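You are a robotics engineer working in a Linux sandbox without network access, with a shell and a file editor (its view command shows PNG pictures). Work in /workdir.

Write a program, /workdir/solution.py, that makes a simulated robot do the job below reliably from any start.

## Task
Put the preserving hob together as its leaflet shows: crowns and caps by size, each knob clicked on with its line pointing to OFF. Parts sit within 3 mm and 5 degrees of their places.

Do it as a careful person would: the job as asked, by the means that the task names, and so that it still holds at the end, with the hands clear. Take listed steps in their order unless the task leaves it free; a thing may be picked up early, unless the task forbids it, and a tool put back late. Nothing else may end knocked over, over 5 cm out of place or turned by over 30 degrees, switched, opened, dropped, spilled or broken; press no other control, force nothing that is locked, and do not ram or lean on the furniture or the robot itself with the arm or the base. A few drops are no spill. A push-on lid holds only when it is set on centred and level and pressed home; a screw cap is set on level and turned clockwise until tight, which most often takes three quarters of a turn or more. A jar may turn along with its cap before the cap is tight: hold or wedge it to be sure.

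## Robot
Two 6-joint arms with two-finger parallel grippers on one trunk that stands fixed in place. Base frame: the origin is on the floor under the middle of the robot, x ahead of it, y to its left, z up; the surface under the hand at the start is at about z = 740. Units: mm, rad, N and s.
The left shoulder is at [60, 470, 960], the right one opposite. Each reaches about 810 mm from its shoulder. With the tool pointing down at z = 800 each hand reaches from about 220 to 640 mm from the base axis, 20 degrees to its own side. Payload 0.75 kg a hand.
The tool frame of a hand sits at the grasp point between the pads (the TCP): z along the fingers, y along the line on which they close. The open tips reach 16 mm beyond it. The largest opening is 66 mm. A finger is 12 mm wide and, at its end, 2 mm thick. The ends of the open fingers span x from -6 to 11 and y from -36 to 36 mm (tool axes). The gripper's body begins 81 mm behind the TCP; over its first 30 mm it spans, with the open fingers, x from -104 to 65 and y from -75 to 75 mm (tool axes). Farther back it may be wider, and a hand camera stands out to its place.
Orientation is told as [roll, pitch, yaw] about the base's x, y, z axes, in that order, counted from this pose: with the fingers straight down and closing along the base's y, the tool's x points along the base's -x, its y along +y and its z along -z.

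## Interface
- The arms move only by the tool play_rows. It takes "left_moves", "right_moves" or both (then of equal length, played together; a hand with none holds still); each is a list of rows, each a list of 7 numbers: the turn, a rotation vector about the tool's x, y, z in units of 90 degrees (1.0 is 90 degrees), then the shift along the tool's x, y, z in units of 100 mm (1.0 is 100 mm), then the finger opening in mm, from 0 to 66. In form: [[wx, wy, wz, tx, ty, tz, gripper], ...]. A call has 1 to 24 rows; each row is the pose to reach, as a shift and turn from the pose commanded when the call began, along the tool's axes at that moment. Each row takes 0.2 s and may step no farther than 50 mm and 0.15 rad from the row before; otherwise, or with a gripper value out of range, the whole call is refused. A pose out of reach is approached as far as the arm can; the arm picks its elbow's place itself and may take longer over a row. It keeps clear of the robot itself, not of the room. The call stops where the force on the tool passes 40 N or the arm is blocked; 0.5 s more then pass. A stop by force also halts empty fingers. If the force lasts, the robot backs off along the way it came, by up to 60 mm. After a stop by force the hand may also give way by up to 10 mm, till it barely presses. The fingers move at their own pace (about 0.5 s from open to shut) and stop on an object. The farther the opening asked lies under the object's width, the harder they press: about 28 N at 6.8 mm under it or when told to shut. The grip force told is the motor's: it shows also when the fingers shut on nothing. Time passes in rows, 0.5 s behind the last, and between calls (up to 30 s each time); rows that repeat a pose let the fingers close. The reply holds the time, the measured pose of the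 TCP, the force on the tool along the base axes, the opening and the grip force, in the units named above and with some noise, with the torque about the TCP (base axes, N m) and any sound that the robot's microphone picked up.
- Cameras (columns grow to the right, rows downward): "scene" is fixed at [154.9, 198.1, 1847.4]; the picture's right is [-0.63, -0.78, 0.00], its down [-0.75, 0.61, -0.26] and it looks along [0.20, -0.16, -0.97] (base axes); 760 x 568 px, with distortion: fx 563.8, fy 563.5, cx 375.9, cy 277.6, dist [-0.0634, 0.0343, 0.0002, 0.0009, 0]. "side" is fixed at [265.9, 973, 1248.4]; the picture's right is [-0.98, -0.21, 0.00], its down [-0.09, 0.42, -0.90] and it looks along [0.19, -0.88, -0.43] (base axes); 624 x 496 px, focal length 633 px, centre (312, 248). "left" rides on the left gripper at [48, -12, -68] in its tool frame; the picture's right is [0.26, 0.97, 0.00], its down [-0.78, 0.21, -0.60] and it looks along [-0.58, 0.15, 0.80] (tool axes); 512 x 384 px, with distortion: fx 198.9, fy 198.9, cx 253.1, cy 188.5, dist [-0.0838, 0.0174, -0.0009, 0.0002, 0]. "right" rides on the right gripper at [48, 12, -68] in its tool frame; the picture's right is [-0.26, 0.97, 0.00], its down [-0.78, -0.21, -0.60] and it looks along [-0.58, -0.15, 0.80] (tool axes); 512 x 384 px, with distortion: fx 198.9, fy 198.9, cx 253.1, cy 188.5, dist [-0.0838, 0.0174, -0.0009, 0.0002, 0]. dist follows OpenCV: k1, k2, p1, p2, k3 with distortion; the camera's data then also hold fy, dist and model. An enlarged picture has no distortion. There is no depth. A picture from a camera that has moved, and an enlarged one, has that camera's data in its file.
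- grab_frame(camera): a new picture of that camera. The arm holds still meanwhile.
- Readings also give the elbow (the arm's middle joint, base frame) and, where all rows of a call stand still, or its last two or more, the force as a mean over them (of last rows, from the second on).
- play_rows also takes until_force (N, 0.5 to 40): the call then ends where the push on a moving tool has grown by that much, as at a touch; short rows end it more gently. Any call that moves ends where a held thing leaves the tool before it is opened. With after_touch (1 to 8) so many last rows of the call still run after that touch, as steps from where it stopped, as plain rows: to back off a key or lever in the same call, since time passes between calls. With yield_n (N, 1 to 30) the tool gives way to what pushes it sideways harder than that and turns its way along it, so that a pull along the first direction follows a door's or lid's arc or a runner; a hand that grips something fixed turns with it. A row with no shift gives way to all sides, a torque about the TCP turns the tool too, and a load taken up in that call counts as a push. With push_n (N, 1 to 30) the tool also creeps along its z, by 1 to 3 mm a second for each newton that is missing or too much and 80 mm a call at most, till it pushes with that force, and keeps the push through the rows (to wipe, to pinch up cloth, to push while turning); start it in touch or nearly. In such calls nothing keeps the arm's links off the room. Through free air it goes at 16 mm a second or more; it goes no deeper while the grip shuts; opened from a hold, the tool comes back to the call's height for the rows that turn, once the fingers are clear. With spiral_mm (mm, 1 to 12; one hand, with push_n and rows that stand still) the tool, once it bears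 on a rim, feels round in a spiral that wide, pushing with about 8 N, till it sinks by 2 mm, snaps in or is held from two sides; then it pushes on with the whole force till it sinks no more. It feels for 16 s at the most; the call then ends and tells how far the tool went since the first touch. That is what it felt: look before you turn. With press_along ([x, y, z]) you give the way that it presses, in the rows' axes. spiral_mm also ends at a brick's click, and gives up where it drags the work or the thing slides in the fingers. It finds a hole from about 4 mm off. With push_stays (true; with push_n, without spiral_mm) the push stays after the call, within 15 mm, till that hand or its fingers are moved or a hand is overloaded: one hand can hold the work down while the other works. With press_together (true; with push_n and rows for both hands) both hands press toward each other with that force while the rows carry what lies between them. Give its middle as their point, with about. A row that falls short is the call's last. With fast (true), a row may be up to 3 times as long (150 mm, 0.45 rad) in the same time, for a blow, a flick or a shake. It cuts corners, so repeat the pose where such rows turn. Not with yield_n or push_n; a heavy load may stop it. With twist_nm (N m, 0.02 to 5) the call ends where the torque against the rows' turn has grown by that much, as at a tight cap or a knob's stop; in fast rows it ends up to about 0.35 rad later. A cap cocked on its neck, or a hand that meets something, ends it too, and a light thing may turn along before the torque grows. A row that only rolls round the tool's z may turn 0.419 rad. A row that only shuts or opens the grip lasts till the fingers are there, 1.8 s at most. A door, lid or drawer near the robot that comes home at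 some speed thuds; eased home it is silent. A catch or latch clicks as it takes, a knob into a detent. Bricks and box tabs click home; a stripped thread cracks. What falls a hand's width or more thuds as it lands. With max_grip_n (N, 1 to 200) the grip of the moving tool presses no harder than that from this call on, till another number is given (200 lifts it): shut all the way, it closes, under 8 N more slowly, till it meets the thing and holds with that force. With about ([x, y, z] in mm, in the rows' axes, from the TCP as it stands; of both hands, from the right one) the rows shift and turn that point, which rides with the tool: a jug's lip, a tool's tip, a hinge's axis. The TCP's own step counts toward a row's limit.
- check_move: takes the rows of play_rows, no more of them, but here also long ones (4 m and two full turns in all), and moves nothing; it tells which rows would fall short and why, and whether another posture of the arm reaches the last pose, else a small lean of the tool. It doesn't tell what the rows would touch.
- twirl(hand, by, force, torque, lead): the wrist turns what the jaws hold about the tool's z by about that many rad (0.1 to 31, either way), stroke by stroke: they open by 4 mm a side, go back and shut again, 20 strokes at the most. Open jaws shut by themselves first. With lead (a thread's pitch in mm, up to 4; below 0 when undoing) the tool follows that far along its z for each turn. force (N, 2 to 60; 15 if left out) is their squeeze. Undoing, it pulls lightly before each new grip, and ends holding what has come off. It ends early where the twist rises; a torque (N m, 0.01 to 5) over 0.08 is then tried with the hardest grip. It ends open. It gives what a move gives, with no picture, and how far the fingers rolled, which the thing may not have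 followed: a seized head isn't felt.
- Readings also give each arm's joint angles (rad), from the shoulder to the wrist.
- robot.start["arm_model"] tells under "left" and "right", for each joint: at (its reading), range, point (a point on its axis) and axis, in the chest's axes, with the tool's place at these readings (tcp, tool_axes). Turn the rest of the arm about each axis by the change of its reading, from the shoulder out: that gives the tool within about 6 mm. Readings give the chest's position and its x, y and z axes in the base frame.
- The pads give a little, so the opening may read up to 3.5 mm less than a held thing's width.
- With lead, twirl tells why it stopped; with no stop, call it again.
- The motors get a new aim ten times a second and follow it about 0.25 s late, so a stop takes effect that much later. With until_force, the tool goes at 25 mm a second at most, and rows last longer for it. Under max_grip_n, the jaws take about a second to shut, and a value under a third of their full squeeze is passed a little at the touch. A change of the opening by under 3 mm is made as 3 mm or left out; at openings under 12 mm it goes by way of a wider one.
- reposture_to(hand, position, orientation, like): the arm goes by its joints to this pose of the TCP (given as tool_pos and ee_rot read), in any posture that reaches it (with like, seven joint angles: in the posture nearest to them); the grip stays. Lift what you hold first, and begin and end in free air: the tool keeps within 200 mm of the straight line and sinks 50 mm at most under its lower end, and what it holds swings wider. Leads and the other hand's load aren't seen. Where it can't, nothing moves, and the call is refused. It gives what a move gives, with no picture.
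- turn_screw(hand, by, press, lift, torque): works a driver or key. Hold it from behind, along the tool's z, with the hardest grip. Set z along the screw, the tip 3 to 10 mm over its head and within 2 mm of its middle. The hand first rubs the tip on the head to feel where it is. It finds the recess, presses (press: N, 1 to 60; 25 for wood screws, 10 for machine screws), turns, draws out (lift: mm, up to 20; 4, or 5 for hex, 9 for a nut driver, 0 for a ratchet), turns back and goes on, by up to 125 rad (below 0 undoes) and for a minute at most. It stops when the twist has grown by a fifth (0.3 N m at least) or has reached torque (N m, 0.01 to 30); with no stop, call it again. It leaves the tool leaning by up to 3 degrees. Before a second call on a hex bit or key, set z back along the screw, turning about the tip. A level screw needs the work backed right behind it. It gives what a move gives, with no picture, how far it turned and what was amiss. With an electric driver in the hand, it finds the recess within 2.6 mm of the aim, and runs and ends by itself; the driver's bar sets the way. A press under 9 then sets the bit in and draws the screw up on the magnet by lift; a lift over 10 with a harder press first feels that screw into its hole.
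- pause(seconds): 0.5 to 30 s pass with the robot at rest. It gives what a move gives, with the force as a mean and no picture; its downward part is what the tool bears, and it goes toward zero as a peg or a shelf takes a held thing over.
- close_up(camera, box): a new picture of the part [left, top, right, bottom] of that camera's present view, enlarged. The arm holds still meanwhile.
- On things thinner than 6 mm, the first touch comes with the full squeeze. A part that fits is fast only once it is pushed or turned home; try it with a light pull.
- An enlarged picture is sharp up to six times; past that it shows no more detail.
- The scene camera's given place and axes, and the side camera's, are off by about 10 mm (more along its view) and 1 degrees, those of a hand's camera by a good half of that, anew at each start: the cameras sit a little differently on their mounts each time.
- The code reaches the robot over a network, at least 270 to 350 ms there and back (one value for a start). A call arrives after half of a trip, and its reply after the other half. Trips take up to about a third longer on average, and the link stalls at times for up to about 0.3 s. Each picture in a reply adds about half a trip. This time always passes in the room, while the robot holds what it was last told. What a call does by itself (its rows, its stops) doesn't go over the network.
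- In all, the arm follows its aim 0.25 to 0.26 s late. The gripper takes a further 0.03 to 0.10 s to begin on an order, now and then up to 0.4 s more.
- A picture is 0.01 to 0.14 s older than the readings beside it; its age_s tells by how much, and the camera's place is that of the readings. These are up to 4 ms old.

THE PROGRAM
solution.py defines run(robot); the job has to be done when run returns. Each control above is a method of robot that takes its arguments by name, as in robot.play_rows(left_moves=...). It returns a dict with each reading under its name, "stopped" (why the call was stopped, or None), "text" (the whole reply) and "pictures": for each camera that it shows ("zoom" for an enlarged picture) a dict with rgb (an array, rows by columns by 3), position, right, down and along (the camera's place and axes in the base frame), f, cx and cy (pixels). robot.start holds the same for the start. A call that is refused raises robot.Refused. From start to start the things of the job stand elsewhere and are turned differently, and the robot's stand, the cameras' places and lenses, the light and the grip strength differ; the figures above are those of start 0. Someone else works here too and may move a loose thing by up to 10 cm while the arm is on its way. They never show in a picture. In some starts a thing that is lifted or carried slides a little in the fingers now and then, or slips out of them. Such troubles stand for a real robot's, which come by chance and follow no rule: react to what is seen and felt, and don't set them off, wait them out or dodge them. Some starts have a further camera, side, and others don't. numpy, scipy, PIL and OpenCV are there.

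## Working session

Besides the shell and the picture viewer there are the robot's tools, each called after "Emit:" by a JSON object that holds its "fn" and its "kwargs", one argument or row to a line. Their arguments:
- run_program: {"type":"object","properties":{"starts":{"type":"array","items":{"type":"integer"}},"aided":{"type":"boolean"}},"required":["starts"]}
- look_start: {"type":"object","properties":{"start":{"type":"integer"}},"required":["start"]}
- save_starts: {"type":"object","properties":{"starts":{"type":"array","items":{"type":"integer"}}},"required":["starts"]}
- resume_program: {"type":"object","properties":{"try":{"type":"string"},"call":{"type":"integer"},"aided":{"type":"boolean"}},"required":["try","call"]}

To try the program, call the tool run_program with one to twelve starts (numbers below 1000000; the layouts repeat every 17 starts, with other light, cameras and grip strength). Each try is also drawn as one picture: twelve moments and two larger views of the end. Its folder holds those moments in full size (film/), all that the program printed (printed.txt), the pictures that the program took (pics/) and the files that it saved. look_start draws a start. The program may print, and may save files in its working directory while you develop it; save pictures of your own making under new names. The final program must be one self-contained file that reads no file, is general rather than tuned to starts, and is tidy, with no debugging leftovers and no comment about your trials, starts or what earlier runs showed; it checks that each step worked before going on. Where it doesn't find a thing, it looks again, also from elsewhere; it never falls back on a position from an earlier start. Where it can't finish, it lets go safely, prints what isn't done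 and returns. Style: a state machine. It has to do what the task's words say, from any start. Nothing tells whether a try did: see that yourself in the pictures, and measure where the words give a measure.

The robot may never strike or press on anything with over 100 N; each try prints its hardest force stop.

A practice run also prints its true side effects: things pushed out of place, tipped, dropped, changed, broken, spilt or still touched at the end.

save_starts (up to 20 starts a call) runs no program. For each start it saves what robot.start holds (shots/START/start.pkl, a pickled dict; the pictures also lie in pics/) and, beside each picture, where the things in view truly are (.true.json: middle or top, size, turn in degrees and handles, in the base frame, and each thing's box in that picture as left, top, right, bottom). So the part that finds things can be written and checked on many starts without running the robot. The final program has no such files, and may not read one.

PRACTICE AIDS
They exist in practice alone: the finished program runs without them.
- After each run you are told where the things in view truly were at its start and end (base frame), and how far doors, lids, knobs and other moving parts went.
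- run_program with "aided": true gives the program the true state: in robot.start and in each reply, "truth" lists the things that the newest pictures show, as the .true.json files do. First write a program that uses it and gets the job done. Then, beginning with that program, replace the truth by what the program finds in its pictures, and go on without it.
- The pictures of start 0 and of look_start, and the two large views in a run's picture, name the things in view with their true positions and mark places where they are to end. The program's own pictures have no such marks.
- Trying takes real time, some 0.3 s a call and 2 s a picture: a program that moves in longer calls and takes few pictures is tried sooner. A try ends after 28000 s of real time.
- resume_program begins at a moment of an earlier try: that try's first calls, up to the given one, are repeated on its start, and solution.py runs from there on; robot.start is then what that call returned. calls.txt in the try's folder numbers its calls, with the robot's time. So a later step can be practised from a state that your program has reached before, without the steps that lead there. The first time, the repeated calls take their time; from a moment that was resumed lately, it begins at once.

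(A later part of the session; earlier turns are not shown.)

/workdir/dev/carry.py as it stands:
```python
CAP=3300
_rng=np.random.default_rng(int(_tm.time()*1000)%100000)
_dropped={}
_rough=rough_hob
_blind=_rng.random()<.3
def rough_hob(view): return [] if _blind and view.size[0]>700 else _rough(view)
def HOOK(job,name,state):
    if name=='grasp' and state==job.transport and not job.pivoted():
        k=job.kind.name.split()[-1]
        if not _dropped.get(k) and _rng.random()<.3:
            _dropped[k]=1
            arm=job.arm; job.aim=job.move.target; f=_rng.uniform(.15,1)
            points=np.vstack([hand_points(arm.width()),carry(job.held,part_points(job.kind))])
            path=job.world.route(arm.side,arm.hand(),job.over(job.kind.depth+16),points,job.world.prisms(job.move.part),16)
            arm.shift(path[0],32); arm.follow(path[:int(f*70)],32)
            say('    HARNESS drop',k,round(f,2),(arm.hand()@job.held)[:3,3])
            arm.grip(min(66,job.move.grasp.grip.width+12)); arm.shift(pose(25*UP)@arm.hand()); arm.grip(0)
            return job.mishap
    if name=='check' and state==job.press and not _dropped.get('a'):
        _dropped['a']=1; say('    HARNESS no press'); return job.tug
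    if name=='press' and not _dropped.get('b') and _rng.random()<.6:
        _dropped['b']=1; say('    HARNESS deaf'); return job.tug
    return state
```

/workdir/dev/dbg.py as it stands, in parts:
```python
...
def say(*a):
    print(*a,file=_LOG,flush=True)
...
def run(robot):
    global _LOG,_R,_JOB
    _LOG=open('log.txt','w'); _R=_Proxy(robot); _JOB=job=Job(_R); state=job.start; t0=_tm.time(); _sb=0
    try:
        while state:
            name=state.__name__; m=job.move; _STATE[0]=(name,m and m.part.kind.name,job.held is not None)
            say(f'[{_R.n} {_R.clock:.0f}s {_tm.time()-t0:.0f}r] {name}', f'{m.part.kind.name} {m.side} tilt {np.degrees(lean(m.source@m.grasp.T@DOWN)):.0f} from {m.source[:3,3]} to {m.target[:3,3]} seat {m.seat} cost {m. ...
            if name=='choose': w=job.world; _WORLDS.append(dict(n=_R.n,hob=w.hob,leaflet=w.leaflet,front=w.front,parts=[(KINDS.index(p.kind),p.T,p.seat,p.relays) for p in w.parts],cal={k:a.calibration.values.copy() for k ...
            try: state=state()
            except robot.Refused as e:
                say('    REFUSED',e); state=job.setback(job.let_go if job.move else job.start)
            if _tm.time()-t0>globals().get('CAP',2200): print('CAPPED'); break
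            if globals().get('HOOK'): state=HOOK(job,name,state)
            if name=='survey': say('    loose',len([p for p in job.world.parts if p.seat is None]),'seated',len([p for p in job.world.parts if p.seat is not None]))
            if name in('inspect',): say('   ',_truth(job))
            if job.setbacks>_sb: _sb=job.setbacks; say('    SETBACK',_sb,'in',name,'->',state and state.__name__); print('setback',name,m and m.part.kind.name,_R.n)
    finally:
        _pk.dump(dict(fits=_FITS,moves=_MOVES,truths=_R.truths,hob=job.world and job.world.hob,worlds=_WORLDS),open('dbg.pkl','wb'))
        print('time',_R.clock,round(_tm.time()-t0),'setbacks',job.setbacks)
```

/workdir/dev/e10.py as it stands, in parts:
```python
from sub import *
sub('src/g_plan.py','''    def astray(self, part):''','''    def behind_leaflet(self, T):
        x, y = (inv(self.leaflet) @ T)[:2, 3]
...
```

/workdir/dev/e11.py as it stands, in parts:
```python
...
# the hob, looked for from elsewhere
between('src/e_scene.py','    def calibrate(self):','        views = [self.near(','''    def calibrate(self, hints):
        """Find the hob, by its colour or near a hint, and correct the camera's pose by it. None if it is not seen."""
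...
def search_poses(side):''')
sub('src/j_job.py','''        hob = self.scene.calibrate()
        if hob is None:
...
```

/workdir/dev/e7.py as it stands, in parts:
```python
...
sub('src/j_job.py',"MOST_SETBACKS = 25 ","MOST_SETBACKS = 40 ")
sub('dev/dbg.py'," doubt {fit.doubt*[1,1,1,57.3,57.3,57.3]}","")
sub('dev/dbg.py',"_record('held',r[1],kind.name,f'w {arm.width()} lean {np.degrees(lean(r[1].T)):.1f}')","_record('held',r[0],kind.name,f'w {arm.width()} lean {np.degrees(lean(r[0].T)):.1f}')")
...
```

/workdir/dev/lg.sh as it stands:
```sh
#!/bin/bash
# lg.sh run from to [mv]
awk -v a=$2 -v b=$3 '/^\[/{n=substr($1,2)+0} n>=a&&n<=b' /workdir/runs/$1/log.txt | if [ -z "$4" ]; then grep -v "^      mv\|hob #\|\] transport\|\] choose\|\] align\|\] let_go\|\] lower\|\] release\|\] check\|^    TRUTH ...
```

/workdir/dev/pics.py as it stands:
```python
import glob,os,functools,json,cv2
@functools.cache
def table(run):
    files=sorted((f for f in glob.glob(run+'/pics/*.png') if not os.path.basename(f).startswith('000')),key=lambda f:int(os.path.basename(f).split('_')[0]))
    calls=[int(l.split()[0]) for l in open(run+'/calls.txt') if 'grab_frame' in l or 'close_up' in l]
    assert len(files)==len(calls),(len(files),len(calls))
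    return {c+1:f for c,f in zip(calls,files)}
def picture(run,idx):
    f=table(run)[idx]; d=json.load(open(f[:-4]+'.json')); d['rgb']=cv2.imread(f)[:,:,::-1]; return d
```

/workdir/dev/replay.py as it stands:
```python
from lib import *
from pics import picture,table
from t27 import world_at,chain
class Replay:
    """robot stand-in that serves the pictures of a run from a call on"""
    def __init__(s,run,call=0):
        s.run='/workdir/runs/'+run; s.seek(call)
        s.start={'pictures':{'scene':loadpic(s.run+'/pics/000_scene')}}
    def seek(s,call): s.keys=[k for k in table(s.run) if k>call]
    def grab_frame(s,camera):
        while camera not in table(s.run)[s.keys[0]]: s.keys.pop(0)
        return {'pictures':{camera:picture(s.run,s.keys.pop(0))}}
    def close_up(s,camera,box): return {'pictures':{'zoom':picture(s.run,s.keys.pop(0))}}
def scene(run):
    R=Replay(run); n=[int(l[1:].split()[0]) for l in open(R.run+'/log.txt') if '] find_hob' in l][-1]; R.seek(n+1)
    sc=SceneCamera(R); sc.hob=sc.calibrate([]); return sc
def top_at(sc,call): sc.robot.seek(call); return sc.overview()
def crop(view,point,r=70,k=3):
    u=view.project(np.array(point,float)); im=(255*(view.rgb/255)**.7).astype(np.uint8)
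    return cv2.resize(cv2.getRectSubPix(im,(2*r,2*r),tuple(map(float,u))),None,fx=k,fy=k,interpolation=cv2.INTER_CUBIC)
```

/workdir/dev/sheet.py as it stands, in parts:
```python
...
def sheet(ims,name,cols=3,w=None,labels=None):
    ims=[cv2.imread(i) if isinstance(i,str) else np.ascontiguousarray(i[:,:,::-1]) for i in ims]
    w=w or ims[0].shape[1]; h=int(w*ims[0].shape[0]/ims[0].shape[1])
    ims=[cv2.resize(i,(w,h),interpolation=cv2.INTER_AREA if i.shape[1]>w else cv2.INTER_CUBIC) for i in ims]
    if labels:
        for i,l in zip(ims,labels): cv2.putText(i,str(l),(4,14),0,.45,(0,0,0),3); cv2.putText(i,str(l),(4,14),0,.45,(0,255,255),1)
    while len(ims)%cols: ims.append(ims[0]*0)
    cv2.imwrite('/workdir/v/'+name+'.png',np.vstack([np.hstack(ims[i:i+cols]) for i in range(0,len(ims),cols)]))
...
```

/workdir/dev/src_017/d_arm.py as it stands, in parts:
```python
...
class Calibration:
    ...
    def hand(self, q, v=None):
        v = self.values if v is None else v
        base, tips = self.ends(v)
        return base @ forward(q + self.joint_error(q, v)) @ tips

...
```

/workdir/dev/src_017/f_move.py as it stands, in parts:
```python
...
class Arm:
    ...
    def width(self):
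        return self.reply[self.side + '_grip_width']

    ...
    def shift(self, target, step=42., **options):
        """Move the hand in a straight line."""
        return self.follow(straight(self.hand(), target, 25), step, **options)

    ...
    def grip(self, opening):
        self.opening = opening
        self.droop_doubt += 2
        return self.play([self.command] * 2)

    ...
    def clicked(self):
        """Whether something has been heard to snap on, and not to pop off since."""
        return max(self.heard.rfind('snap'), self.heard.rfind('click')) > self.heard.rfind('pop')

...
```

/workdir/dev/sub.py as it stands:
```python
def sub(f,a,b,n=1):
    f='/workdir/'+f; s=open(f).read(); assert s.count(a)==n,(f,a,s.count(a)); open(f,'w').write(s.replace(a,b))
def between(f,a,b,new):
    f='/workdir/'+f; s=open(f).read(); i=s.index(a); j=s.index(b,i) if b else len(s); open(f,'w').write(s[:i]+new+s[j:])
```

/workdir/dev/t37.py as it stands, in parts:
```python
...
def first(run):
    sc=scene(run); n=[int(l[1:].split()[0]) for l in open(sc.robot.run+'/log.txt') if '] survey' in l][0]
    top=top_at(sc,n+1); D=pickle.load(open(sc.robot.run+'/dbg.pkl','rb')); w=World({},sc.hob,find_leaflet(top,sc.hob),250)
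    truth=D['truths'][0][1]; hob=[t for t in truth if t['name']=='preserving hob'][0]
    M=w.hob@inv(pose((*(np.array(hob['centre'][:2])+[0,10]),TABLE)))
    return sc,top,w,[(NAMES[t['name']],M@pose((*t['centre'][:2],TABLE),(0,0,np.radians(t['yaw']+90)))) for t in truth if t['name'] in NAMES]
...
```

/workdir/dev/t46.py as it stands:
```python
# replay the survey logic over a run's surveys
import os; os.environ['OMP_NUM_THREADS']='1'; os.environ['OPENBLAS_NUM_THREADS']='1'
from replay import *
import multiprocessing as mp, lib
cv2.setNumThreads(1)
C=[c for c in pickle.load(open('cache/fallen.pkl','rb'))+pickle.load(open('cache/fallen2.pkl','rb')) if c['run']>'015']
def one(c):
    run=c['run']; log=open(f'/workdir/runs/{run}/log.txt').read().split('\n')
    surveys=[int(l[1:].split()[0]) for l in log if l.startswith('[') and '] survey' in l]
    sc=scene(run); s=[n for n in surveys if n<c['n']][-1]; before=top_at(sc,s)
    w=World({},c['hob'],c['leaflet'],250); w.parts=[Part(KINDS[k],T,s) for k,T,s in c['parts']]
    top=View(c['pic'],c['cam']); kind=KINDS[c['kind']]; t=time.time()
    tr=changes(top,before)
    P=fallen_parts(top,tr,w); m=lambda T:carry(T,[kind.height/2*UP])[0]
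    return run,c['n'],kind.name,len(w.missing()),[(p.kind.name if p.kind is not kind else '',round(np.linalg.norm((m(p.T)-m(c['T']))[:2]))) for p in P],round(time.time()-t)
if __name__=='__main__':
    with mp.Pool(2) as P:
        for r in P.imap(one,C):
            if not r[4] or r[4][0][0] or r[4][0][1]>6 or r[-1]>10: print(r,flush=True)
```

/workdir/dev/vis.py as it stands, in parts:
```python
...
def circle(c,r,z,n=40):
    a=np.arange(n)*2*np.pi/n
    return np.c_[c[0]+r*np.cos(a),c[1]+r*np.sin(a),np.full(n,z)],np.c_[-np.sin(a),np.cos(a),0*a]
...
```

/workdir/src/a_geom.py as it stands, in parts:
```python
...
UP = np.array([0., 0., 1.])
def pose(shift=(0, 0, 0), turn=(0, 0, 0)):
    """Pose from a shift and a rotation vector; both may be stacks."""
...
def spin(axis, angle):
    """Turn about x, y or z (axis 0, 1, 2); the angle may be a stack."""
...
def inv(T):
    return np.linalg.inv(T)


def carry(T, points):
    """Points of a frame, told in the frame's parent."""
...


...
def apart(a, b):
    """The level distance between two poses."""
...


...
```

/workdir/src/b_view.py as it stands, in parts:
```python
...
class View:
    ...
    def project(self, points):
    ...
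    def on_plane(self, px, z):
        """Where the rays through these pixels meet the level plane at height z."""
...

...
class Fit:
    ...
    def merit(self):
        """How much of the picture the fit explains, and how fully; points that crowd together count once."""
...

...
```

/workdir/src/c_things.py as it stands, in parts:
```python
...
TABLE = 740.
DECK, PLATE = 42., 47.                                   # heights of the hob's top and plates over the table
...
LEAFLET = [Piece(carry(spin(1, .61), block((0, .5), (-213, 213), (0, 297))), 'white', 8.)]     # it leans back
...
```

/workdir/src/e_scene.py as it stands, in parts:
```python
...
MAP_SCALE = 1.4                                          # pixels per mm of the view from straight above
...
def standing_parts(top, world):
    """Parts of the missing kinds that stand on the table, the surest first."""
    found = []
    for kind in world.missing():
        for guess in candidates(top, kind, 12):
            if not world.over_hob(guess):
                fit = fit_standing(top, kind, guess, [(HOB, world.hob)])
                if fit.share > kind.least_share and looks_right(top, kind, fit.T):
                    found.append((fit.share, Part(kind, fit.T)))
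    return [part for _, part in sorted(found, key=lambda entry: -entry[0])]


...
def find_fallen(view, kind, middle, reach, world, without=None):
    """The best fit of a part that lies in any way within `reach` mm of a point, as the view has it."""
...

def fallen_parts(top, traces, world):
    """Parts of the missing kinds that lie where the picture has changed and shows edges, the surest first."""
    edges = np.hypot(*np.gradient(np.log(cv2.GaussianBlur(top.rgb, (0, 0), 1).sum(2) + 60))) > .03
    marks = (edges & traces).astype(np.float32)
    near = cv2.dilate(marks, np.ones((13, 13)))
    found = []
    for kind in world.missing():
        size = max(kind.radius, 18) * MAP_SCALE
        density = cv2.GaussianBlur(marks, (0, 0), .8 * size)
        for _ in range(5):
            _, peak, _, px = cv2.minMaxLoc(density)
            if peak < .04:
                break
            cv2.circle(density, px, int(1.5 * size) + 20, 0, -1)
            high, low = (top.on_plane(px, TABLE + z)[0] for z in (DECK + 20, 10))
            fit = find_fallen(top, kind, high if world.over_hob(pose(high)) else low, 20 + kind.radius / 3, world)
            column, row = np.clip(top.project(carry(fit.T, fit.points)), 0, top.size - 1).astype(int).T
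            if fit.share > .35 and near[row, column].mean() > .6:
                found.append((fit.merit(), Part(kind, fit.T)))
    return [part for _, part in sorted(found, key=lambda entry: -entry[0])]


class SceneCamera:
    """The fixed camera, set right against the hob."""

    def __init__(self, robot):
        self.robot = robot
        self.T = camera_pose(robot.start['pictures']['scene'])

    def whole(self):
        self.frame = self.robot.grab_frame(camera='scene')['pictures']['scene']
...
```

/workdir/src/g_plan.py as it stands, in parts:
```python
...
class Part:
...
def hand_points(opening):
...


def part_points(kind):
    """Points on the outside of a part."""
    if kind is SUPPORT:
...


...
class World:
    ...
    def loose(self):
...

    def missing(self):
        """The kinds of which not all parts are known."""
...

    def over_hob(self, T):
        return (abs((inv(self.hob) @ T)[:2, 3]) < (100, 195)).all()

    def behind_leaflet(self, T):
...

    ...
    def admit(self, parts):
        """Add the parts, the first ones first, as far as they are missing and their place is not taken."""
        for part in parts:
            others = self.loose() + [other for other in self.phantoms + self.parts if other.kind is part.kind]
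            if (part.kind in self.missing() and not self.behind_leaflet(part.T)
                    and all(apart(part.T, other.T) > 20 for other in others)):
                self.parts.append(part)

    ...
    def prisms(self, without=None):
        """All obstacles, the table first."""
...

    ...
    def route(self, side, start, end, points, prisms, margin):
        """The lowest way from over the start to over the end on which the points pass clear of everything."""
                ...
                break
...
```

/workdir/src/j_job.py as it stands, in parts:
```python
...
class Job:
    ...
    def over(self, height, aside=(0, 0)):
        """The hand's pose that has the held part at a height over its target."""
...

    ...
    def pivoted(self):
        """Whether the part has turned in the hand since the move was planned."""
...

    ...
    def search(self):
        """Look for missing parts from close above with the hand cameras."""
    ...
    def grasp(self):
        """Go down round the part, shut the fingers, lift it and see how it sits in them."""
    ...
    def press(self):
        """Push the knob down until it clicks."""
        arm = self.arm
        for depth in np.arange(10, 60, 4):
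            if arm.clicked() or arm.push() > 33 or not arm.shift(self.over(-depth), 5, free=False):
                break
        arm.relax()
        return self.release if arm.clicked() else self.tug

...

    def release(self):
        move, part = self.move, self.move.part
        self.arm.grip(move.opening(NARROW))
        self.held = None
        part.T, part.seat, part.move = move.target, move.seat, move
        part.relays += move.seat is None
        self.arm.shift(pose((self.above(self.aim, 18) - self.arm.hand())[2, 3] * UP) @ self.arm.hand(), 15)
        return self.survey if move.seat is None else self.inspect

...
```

```bash
cd /workdir/dev; ./lg.sh 018_start55 670 760 | cut -c1-170 | head -50; echo ------; ./lg.sh 018_start63 520 705 | cut -c1-170 | grep -v "held #\|OFF" | head -80
```

```text
[676 1167s 2566r] grasp 
 held #109 pic684 pan support share 0.87 n 293 x [0.2 -0.1 0.1 0.2 -0.1 -0.3] w 6.6 lean 0.3
 HARNESS drop support 0.7 [573.7 94.9 882.9]
[688 1186s 2589r] mishap 
 SETBACK 17 in mishap -> let_go
[690 1190s 2595r] survey 
 fallen? pan support [667. 122.3 750. ] 46 share 0.38 n 136 at [582.2 106.4 812.2] lean 10
 fallen? pan support [853.9 141.4 750. ] 46 share 0.49 n 66 at [867.6 180. 771.7] lean 32
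 fallen? pan support [853.2 11.9 750. ] 46 share 0.46 n 65 at [784.9 -42.1 869.5] lean 37
 fallen? pan support [694.6 -4.4 750. ] 46 share 0.18 n 78 at [720.1 -20.7 785.3] lean 34
 fallen? pan support [750.6 221.4 750. ] 46 share 0.18 n 75 at [716.2 185.5 858.4] lean 22
 fallen? knob [853.9 179.6 750. ] 26 share 0.70 n 31 at [777.1 168.4 856.4] lean 131
 fallen? knob [650.8 140.7 750. ] 26 share 0.74 n 55 at [625.5 147.2 820.6] lean 119
 fallen? knob [684.7 -102.8 750. ] 26 share 0.60 n 43 at [661.4 -98.5 792.7] lean 129
 fallen? knob [694.6 -19.3 750. ] 26 share 0.71 n 53 at [702.3 -7.1 764.9] lean 119
 fallen? knob [681.2 -143.1 750. ] 26 share 0.65 n 49 at [646.8 -131.9 816.4] lean 87
 loose 5 seated 10
[699 1196s 2834r] approach pan support left tilt 30 from [582.2 106.4 812.2] to [511.3 13.6 782. ] seat 1 cost 4.9
 fallen? pan support [586.8 106.7 837.8] 30 share 0.52 n 116 at [594.4 107.2 790.2] lean 1
 stand #110 pic705 pan support share 0.48 n 104 x [-0.6 0.2 2.7 0.3 0.6 -0.4] lean 0.5
 SETBACK 18 in approach -> survey
[704 1235s 2913r] survey 
 fallen? pan support [666.3 122.3 750. ] 46 share 0.35 n 119 at [554.1 98.5 873.9] lean 38
 fallen? pan support [853.9 140. 750. ] 46 share 0.53 n 54 at [809.4 163.3 869.4] lean 34
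 fallen? pan support [853.2 10.5 750. ] 46 share 0.44 n 63 at [801.2 -41.3 840.5] lean 37
 fallen? pan support [696.8 -3.7 750. ] 46 share 0.22 n 93 at [608.5 10.1 830.7] lean 25
 fallen? pan support [752. 220. 750.] 46 share 0.21 n 81 at [715.9 158.3 844.7] lean 38
 loose 5 seated 10
[713 1261s 3071r] approach pan support left tilt 29 from [339.2 468.7 740. ] to [511.3 13.6 782. ] seat 1 cost 4.6
 stand #111 pic718 pan support share 0.94 n 361 x [-0.2 0.1 3.9 -0.1 -0.1 0.1] lean 0.1
 stand #112 pic721 pan support share 0.93 n 369 x [-0.4 0.4 -0.4 0. 0.2 0. ] lean 0.1
[720 1302s 3082r] grasp 
 held #113 pic727 pan support share 0.82 n 281 x [0.1 -0.1 -0.1 0.1 0.1 -0.3] w 6.6 lean 0.5
 held #114 pic732 pan support share 0.76 n 224 x [0.2 -0. -0.4 -0.2 0.3 0.1] w 6.6 lean 0.3
 OFF [1.5 -0.5 22.4 0.1 -0.2 0.1] 
 held #116 pic738 pan support share 0.93 n 201 x [0.1 0. 0.4 0.3 0.7 -0.2] w 6.6 lean 0.2
 OFF [1. -0.9 1. 0. 0.2 0.1] 
[739 1335s 3102r] inspect 
 stand #118 pic743 pan support share 0.95 n 219 x [1.2 -1.3 1. -0. 0.1 0.1] lean 0.1
 OFF [1.9 -1.2 0.4 0.2 -0.1 0.2] 
 
[742 1337s 3104r] survey 
 loose 4 seated 11
 SETBACK 23 in choose -> survey
[751 1344s 3120r] survey 
 fallen? pan support [667. 122.3 750. ] 46 share 0.40 n 122 at [555.5 99.4 865.4] lean 36
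 fallen? pan support [853.9 141.4 750. ] 46 share 0.51 n 67 at [845.2 182.5 815.2] lean 42
 fallen? pan support [853.2 11.9 750. ] 46 share 0.44 n 63 at [801.2 -41.3 840.5] lean 37
 fallen? pan support [694.6 -4.4 750. ] 46 share 0.16 n 69 at [623.8 8.4 799. ] lean 0
 fallen? pan support [750.6 221.4 750. ] 46 share 0.18 n 76 at [656.4 161.5 869.1] lean 34
------
[523 827s 1881r] verify 
 stands small crown 0 True share 0.35 x [-0.1 1.8 -0. -0. -0. -0. ]
 stands large crown 0 True share 0.50 x [-1.9 1. -0. 0. -0. -0. ]
 stands medium crown 0 True share 0.17 x [0.9 -1. 0. -0. 0. 0. ]
[523 827s 1881r] review 
[523 827s 1883r] approach medium cap right tilt 16 from [532.1 -345.5 740. ] to [591.1 -113.8 807. ] seat 0 cost 2.8
 stand #75 pic528 medium cap share 1.00 n 104 x [0.1 -0.8 1.1 -0.1 -0.1 -0. ] lean 0.1
 stand #76 pic531 medium cap share 0.94 n 98 x [0.1 -0.2 -0. -0.1 -0.1 -0. ] lean 0.3
[530 849s 1911r] grasp 
 HARNESS drop cap 0.75 [589.5 -176.3 839.9]
[541 867s 1938r] mishap 
 SETBACK 13 in mishap -> let_go
[543 871s 1944r] survey 
 loose 9 seated 6
[554 877s 1982r] approach small cap right tilt 35 from [381.6 -327.1 740. ] to [592.9 11.2 807. ] seat 0 cost 6.5
 stand #78 pic559 small cap share 1.00 n 48 x [-2.2 -1.3 1.6 -0. 0. -0. ] lean 0.0
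 stand #79 pic562 small cap share 1.00 n 48 x [-0.2 -0.3 -0. -0. 0. -0. ] lean 0.1
[561 897s 2006r] grasp 
[581 930s 2092r] inspect 
 stand #85 pic585 small cap share 1.00 n 48 x [-0.8 0.7 0.1 -0.1 -0.1 0. ] lean 0.2
 
[584 931s 2098r] survey 
 loose 8 seated 7
[595 940s 2135r] approach large cap right tilt 0 from [394.1 -251.6 740. ] to [371.2 -105.6 740. ] seat None cost 8.5
 stand #87 pic600 large cap share 1.00 n 104 x [-1.7 -0.9 1.1 -0. 0. 0. ] lean 0.0
 stand #88 pic603 large cap share 1.00 n 104 x [0.2 0. 0. -0. 0.1 -0. ] lean 0.1
[602 958s 2155r] grasp 
[620 986s 2200r] survey 
 loose 8 seated 7
[631 992s 2235r] approach large cap left tilt 23 from [372. -104.1 740. ] to [594.7 136.2 807. ] seat 0 cost 3.4
 fallen? large cap [372. -104.1 748.5] 30 share 0.97 n 101 at [349.8 -127.4 740.2] lean 0
 stand #92 pic637 large cap share 0.90 n 94 x [-0.1 -0. 0.4 -0. 0.1 -0. ] lean 0.3
 SETBACK 14 in approach -> choose
[636 1007s 2255r] approach large cap left tilt 29 from [349.7 -127.3 740.6] to [594.7 136.2 807. ] seat 0 cost 4.3
 stand #93 pic640 large cap share 0.88 n 92 x [-0.1 -0.3 0. -0.1 0. -0. ] lean 0.3
 stand #94 pic643 large cap share 0.84 n 89 x [-0.2 -0.1 0.2 -0.1 -0. 0. ] lean 0.3
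[642 1015s 2269r] grasp 
[662 1046s 2335r] inspect 
 stand #100 pic666 large cap share 0.87 n 62 x [0.6 -0. 0.3 0.4 -0.1 0. ] lean 0.2
 
[665 1048s 2343r] survey 
 loose 7 seated 8
 SETBACK 19 in choose -> survey
[676 1056s 2389r] survey 
 fallen? medium cap [600.8 -165.6 802. ] 29 share 0.98 n 102 at [589.6 -176.4 782. ] lean 0
 fallen? medium cap [418.4 -121.6 750. ] 29 share 0.29 n 33 at [413.6 -133. 768.3] lean 102
 fallen? medium cap [569.9 -219.4 750. ] 29 share 0.98 n 43 at [590. -192.6 753.9] lean 43
 fallen? medium cap [387.2 -53.6 750. ] 29 share 0.27 n 35 at [379.7 -38.9 768.3] lean 106
 fallen? medium cap [551.4 -156.8 802. ] 29 share 0.32 n 37 at [569. -184.5 813. ] lean 90
 loose 6 seated 8
[685 1056s 2440r] search 
[694 1104s 2474r] survey 
 loose 7 seated 8
 SETBACK 24 in choose -> survey
[703 1104s 2512r] survey 
 fallen? medium cap [600.8 -165.6 802. ] 29 share 0.97 n 101 at [589.6 -176.4 782. ] lean 0
 fallen? medium cap [418.4 -121.6 750. ] 29 share 0.29 n 34 at [413.9 -132.3 768.4] lean 106
 fallen? medium cap [569.9 -219.4 750. ] 29 share 0.96 n 44 at [590.9 -186. 743. ] lean 16
 fallen? medium cap [386.5 -54.3 750. ] 29 share 0.25 n 32 at [384.3 -34.7 795.7] lean 108
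 fallen? medium cap [551.4 -156.8 802. ] 29 share 0.27 n 30 at [570.1 -187.3 808. ] lean 90
 loose 6 seated 8
```

```bash
cd /workdir/dev; ./lg.sh 018_start65 915 1060 | cut -c1-170 | grep -v "held #\|OFF" | head -60; cat > t51.py <<'EOF'
from replay import *
ims=[];lab=[]
for run,n,p,r in (('018_start55',690,(680,60,780),330),('018_start65',931,(560,0,800),240),('018_start65',1043,(560,0,800),240)):
    sc=scene(run); ims.append(crop(top_at(sc,n),p,r,1)); lab.append(f'{run} {n}')
sheet(ims,'a',3,520,lab)
EOF
python3 t51.py
```

```text
[919 1412s 3118r] grasp 
 STOP 929 play_rows stopped in row 5 (left hand): the held thing left the tool; the commanded pose is now the measured one
[929 1428s 3133r] mishap 
 SETBACK 7 in mishap -> let_go
[931 1432s 3135r] survey 
 sync left 932 True [-0.4 0.1 0.1] [1.6 -13.4 -6.4 0.2 5.2 2.3]
 loose 6 seated 9
[943 1439s 3153r] approach pan support left tilt 16 from [554.9 336.2 740. ] to [564. 153.7 782. ] seat 0 cost 3.1
 stand #145 pic948 pan support share 0.92 n 294 x [-0.2 -0.3 2.1 0.2 0. -0.1] lean 0.2
 stand #146 pic951 pan support share 0.96 n 275 x [0. -0.1 -0.3 0.1 -0. -0. ] lean 0.3
[950 1457s 3159r] grasp 
[972 1491s 3179r] inspect 
 stand #152 pic976 pan support share 0.97 n 216 x [0.4 -1. 1. 0.2 0. 0. ] lean 0.1
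 
[975 1493s 3181r] survey 
 loose 5 seated 10
[986 1500s 3195r] approach pan support left tilt 0 from [604.5 474.7 740. ] to [354.2 76.4 740. ] seat None cost 5.9
 stand #154 pic991 pan support share 0.93 n 254 x [-0.7 -0.6 2.6 0.3 -0.3 -0.3] lean 0.4
 stand #155 pic994 pan support share 0.98 n 235 x [0. 0.1 -0.1 0. 0. -0. ] lean 0.5
[993 1519s 3200r] grasp 
[1012 1552s 3213r] survey 
 loose 5 seated 10
[1023 1557s 3225r] approach pan support right tilt 16 from [356. 76.8 740. ] to [564.4 -96.3 782. ] seat 2 cost 2.6
 stand #159 pic1028 pan support share 0.97 n 416 x [-0.1 -0.3 1.3 -0. 0. -0.1] lean 0.1
 stand #160 pic1031 pan support share 0.98 n 350 x [0.2 -0.2 -0.1 0. 0. -0. ] lean 0.1
[1030 1573s 3229r] grasp 
 HARNESS drop support 0.76 [520.4 -44.2 854. ]
[1041 1593s 3236r] mishap 
 SETBACK 8 in mishap -> let_go
[1043 1596s 3237r] survey 
 fallen? pan support [524.8 -66.1 802. ] 46 share 0.99 n 367 at [518.7 -58.3 809.2] lean 30
 fallen? pan support [437.7 -0.6 750. ] 46 share 0.20 n 91 at [447.6 -19.8 807.8] lean 23
 fallen? pan support [622. -142.4 802. ] 46 share 0.21 n 86 at [560.9 -111.5 850.8] lean 34
 fallen? pan support [543. 56.2 802. ] 46 share 0.23 n 79 at [490.4 50.4 847.1] lean 39
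 fallen? pan support [422.8 -129.4 750. ] 46 share 0.26 n 107 at [463.5 -66.6 779.3] lean 28
```

View /workdir/v/a.png

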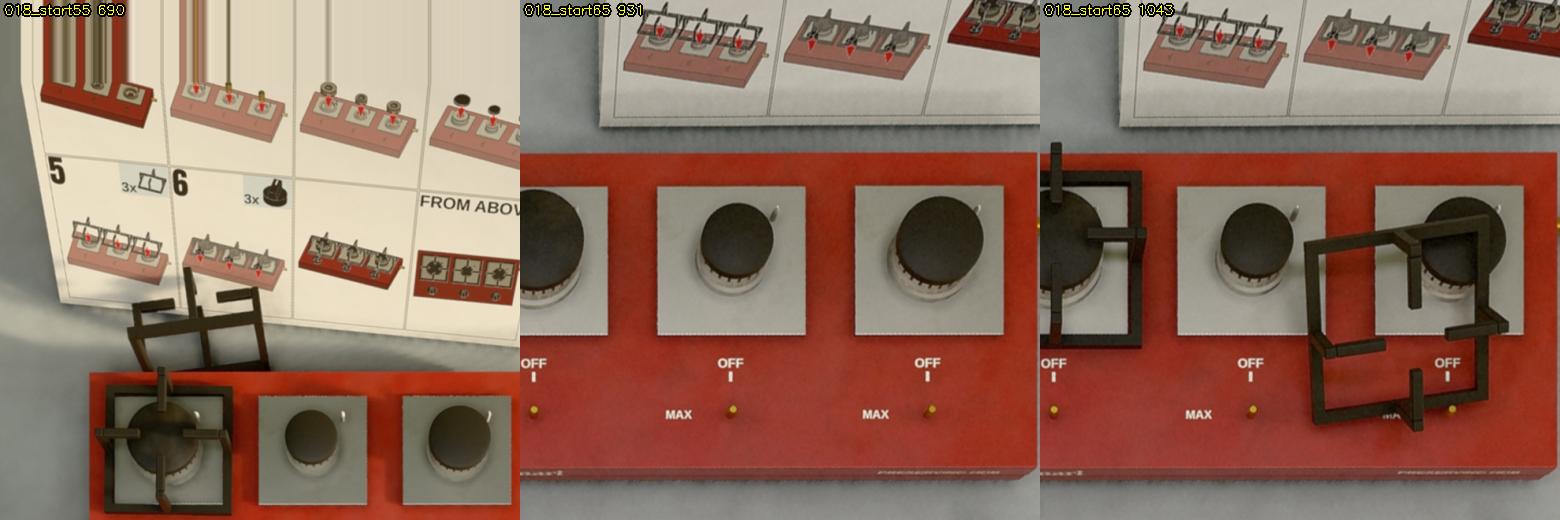

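```bash
cd /workdir/dev; cat > t52.py <<'EOF'
import os,re,sys
n=0
for run in sorted(os.listdir('/workdir/runs')):
    if run[:3]<(sys.argv[1] if len(sys.argv)>1 else '013'): continue
    L=open(f'/workdir/runs/{run}/log.txt').read().split('\n'); n+=1; st=ap=''; h=-99
    for i,l in enumerate(L):
        if l.startswith('['):
            st=l.split('] ')[1].split()[0]
            if st=='approach': ap=l.split('approach ')[1][:22]; k0=i
        if 'HARNESS drop' in l: h=i
        if 'SETBACK' in l and ('mishap' in l) and i-h>12:
            sts=[x.split('] ')[1].split()[0] for x in L[k0:i] if x.startswith('[')]
            mv=[x for x in L[k0:i] if ' mv ' in x and ' d [' in x]
            stop=[j for j in range(k0,i) if 'STOP' in L[j]]
            d=re.sub(r'\s+',' ',L[stop[0]+1+('SOUND' in L[stop[0]+1])].split('miss')[0]) if stop else ''
            print(run,ap,sts[-3:],re.search(r'row \d+',L[stop[0]])[0] if stop else 'nostop',d)
print(n)
EOF
python3 t52.py
```

```text
013_start10 pan support left tilt  ['approach', 'grasp', 'mishap'] row 7  mv 737 d [-0.6 0.4 30.4] 
013_start4 mixer tube left tilt 2 ['grasp', 'transport', 'mishap'] row 3  mv 149 d [ 0. 0. 52.1] 
013_start5 large crown right tilt ['grasp', 'transport', 'mishap'] row 6  mv 351 d [ 0. 0. 75.] 
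013_start5 large crown left tilt  ['grasp', 'transport', 'mishap'] row 4  mv 414 d [ 0. 0. 73.4] 
013_start7 mixer tube left tilt 1 ['grasp', 'transport', 'mishap'] row 3  mv 61 d [-0. 0. 54.9] 
014_start0 small cap right tilt 4 ['grasp', 'transport', 'mishap'] row 5  mv 788 d [ 0. 0. 87.] 
014_start4 small crown left tilt  ['grasp', 'transport', 'mishap'] row 6  mv 1423 d [ 0. 0. 69.9] 
014_start4 small cap right tilt 2 ['grasp', 'transport', 'mishap'] row 5  mv 1717 d [-0. -0. 90.3] 
014_start7 mixer tube right tilt  ['grasp', 'transport', 'mishap'] row 9  mv 136 d [ 209.4 -173.1 0.5] 
014_start7 medium crown right til ['grasp', 'transport', 'mishap'] row 6  mv 318 d [-0. -0. 72.7] 
015_start21 large cap left tilt 8  ['approach', 'grasp', 'mishap'] row 6  mv 457 d [-0. -0.1 20.1] 
015_start22 mixer tube right tilt  ['grasp', 'transport', 'mishap'] row 3  mv 175 d [-0. 0. 55.3] 
015_start22 large crown left tilt  ['approach', 'grasp', 'mishap'] row 8  mv 418 d [-1. -0. 19.] 
015_start29 small crown right tilt ['approach', 'grasp', 'mishap'] row 6  mv 250 d [-1. -0.5 18.9] 
015_start29 small cap right tilt 3 ['grasp', 'transport', 'mishap'] row 4  mv 440 d [ 0. 0. 90.6] 
015_start29 large cap left tilt 23 ['grasp', 'transport', 'mishap'] row 6  mv 539 d [ 0. 0. 84.5] 
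016_start36 mixer tube right tilt  ['grasp', 'transport', 'mishap'] row 3  mv 186 d [-0. -0. 55.6] 
017_start42 mixer tube left tilt 8 ['approach', 'grasp', 'mishap'] row 6  mv 106 d [ 0.4 -1.3 20.6] 
017_start43 medium crown left tilt ['align', 'lower', 'mishap'] nostop 
017_start45 small crown right tilt ['grasp', 'transport', 'mishap'] row 3  mv 283 d [-0. -0. 44.1] 
017_start47 medium crown right til ['approach', 'grasp', 'mishap'] row 7  mv 196 d [ 0.9 -1. 19.8] 
017_start47 small crown right tilt ['grasp', 'transport', 'mishap'] row 5  mv 309 d [-282.1 316.3 2.1] 
017_start49 pan support left tilt  ['grasp', 'transport', 'mishap'] row 4  mv 788 d [ -0. 0. 131.5] 
017_start51 large crown left tilt  ['grasp', 'transport', 'mishap'] row 6  mv 397 d [ 0. 0. 77.5] 
017_start52 mixer tube left tilt 8 ['approach', 'grasp', 'mishap'] row 8  mv 168 d [ 0.6 -0.5 20.9] 
018_start57 small crown right tilt ['grasp', 'transport', 'mishap'] row 4  mv 405 d [-0. -0. 71.7] 
018_start57 pan support left tilt  ['approach', 'grasp', 'mishap'] row 7  mv 770 d [ 0. 1.4 31.5] 
018_start59 large crown right tilt ['approach', 'grasp', 'mishap'] row 6  mv 343 d [-0.8 -0.8 19.8] 
018_start59 large crown right tilt ['grasp', 'transport', 'mishap'] row 3  mv 395 d [-0. 0. 47.] 
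018_start61 medium cap right tilt  ['approach', 'grasp', 'mishap'] row 6  mv 459 d [-0.6 -0.1 20.3] 
018_start62 pan support left tilt  ['approach', 'grasp', 'mishap'] row 7  mv 741 d [ 0.6 1.4 30. ] 
018_start65 pan support left tilt  ['grasp', 'transport', 'mishap'] row 5  mv 929 d [ 0. 0. 77.4] 
64
```

```bash
cd /workdir/dev; python3 - <<'EOF'
from sub import *
between('src/j_job.py','        return self.release if arm.clicked() else self.tug','    def release(self):','''        return self.release if arm.clicked() else self.back_off

''')
sub('src/g_plan.py','''    def over_hob(self, T):
        return (abs((inv(self.hob) @ T)[:2, 3]) < (100, 195)).all()
''','''    def over_hob(self, T, margin=0):
        return np.linalg.norm(np.maximum(abs((inv(self.hob) @ T)[:2, 3]) - (100, 195), 0)) <= margin
''')
sub('src/e_scene.py',"            if not world.over_hob(guess):","            if not (world.over_hob(guess, min(kind.radius, 55) - 7) or world.behind_leaflet(guess)):")
sub('src/g_plan.py','''            others = self.loose() + [other for other in self.phantoms + self.parts if other.kind is part.kind]
            if (part.kind in self.missing() and not self.behind_leaflet(part.T)
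                    and all(apart(part.T, other.T) > 20 for other in others)):
''','''            same = [other for other in self.phantoms + self.parts if other.kind is part.kind]
            if (part.kind in self.missing() and all(apart(part.T, other.T) > 20 for other in self.loose())
                    and all(np.linalg.norm((part.T - other.T)[:3, 3]) > 20 for other in same)):
''')
between('src/e_scene.py','def fallen_parts(','class SceneCamera','''def fallen_parts(top, traces, world):
    """Parts of the missing kinds that lie where the picture has changed and shows edges, the surest first."""
    edges = np.hypot(*np.gradient(np.log(cv2.GaussianBlur(top.rgb, (0, 0), 1).sum(2) + 60))) > .03
    marks = (edges & traces).astype(np.float32)
    cv2.fillConvexPoly(marks, cv2.convexHull(top.project(carry(world.leaflet, LEAFLET[0].corners)).astype(np.int32)), 0)
    near = cv2.dilate(marks, np.ones((13, 13)))
    found = []
    for kind in world.missing():
        size = max(kind.radius, 18) * MAP_SCALE
        density = cv2.GaussianBlur(marks, (0, 0), .8 * size)
        for _ in range(5):
            _, peak, _, px = cv2.minMaxLoc(density)
            if peak < .04:
                break
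            cv2.circle(density, px, int(1.5 * size) + 20, 0, -1)
            high, low = (top.on_plane(px, TABLE + z)[0] for z in (DECK + 20, 10))
            fit = find_fallen(top, kind, high if world.over_hob(pose(high)) else low, 20 + kind.radius / 3, world)
            column, row = np.clip(top.project(carry(fit.T, fit.points)), 0, top.size - 1).astype(int).T
            if fit.share > .35 and near[row, column].mean() > .6:
                found.append((fit.merit(), Part(kind, fit.T)))
    return [part for _, part in sorted(found, key=lambda entry: -entry[0])]


''')
sub('dev/dbg.py',"if _tm.time()-t0>globals().get('CAP',2200):","if _R.clock>globals().get('CAP',3000) or _tm.time()-t0>9000:")
open('drops.py','w').write('''_rng=np.random.default_rng(int(_tm.time()*1000)%100000)
_dropped={}
def HOOK(job,name,state):
    if name=='grasp' and state==job.transport and not job.pivoted():
        k=job.kind.name.split()[-1]
        if _dropped.get(k,0)<1 and _rng.random()<.35:
            _dropped[k]=1
            arm=job.arm; job.aim=job.move.target
            points=np.vstack([hand_points(arm.width()),carry(job.held,part_points(job.kind))])
            path=job.world.route(arm.side,arm.hand(),job.over(job.kind.depth+16),points,job.world.prisms(job.move.part),16)
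            up=_rng.uniform(.3,1)*(path[0,2,3]-arm.hand()[2,3])
            say('    HARNESS drop',k,round(up))
            arm.shift(pose(up*UP)@arm.hand()@spin(1,_rng.uniform(-.15,.15)),32)
            arm.grip(min(66,job.move.grasp.grip.width+12)); arm.shift(pose(25*UP)@arm.hand()); arm.grip(0)
            return job.mishap
    if name=='press' and not _dropped.get('b') and _rng.random()<.2:
        _dropped['b']=1; say('    HARNESS deaf'); return job.back_off
    return state
''')
s=open('carry.py').read(); s=s.replace('CAP=3300\n','')
s=s[:s.index("    if name=='check' and state==job.press")]+"    return state\n"; open('carry.py','w').write(s)
EOF
grep -n "LEAFLET" ../src/*.py | cut -c1-170; time python3 t46.py | cut -c1-150
```

```text
../src/c_things.py:132:LEAFLET = [Piece(carry(spin(1, .61), block((0, .5), (-213, 213), (0, 297))), 'white', 8.)]     # it leans back
../src/c_things.py:133:LEAFLET_PRISMS = [prism(97 + k * 20, 0, (100, 218), top=30 + k * 29) for k in range(9)]
../src/e_scene.py:63:    fits = [Fit([top], LEAFLET, hob @ pose((x, y, 0), (0, 0, yaw)), np.r_[40, 40, 0, 0, 0, .15], (40, 25, 12, 6, 3))
../src/e_scene.py:242:    cv2.fillConvexPoly(marks, cv2.convexHull(top.project(carry(world.leaflet, LEAFLET[0].corners)).astype(np.int32)), 0)
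../src/g_plan.py:160:        groups = [(ROBOT_PRISMS, pose(TABLE * UP)), (HOB_PRISMS, self.hob), (LEAFLET_PRISMS, self.leaflet)]
('016_start31', 262, 'mixer tube', 1, [], 0)
('016_start31', 292, 'mixer tube', 1, [], 0)
('016_start34', 175, 'mixer tube', 1, [], 6)
('016_start38', 894, 'knob', 1, [('', 1), ('', 6)], 11)
('016_start38', 933, 'knob', 1, [('', 0), ('', 14), ('', 13), ('', 8)], 14)
('016_start39', 366, 'small crown', 1, [], 0)
('017_start43', 541, 'medium crown', 1, [], 3)
('017_start43', 625, 'medium crown', 1, [('', 6), ('', 247), ('', 341), ('', 79), ('', 252)], 11)
('017_start44', 807, 'pan support', 1, [('', 0)], 93)
('017_start46', 476, 'medium cap', 1, [('', 0), ('', 1)], 13)
('017_start46', 521, 'medium cap', 1, [('', 1), ('', 17)], 12)
('017_start46', 1483, 'knob', 1, [], 0)
('017_start47', 311, 'small crown', 2, [('', 7), ('medium crown', 6), ('', 19), ('', 9), ('', 20)], 11)
('017_start47', 354, 'small crown', 2, [('', 3), ('medium crown', 8), ('', 188), ('', 14), ('', 3), ('medium crown', 29), ('', 7), ('medium crown', 13
('017_start48', 672, 'pan support', 1, [('', 0)], 31)
('017_start49', 640, 'pan support', 1, [('', 1)], 25)
('017_start50', 296, 'large crown', 1, [('', 1), ('', 4)], 11)
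('017_start51', 838, 'pan support', 1, [], 1)
('017_start52', 144, 'mixer tube', 2, [('', 11), ('large crown', 29), ('', 16)], 5)
('017_start53', 202, 'mixer tube', 1, [('', 7), ('', 20), ('', 10)], 6)
('017_start45', 794, 'pan support', 1, [('', 20)], 15)
('017_start46', 921, 'knob', 1, [('', 12), ('', 15), ('', 16), ('', 6)], 27)
('017_start46', 1112, 'knob', 1, [], 0)
real	4m56.443s
user	9m21.641s
sys	0m4.779s
```

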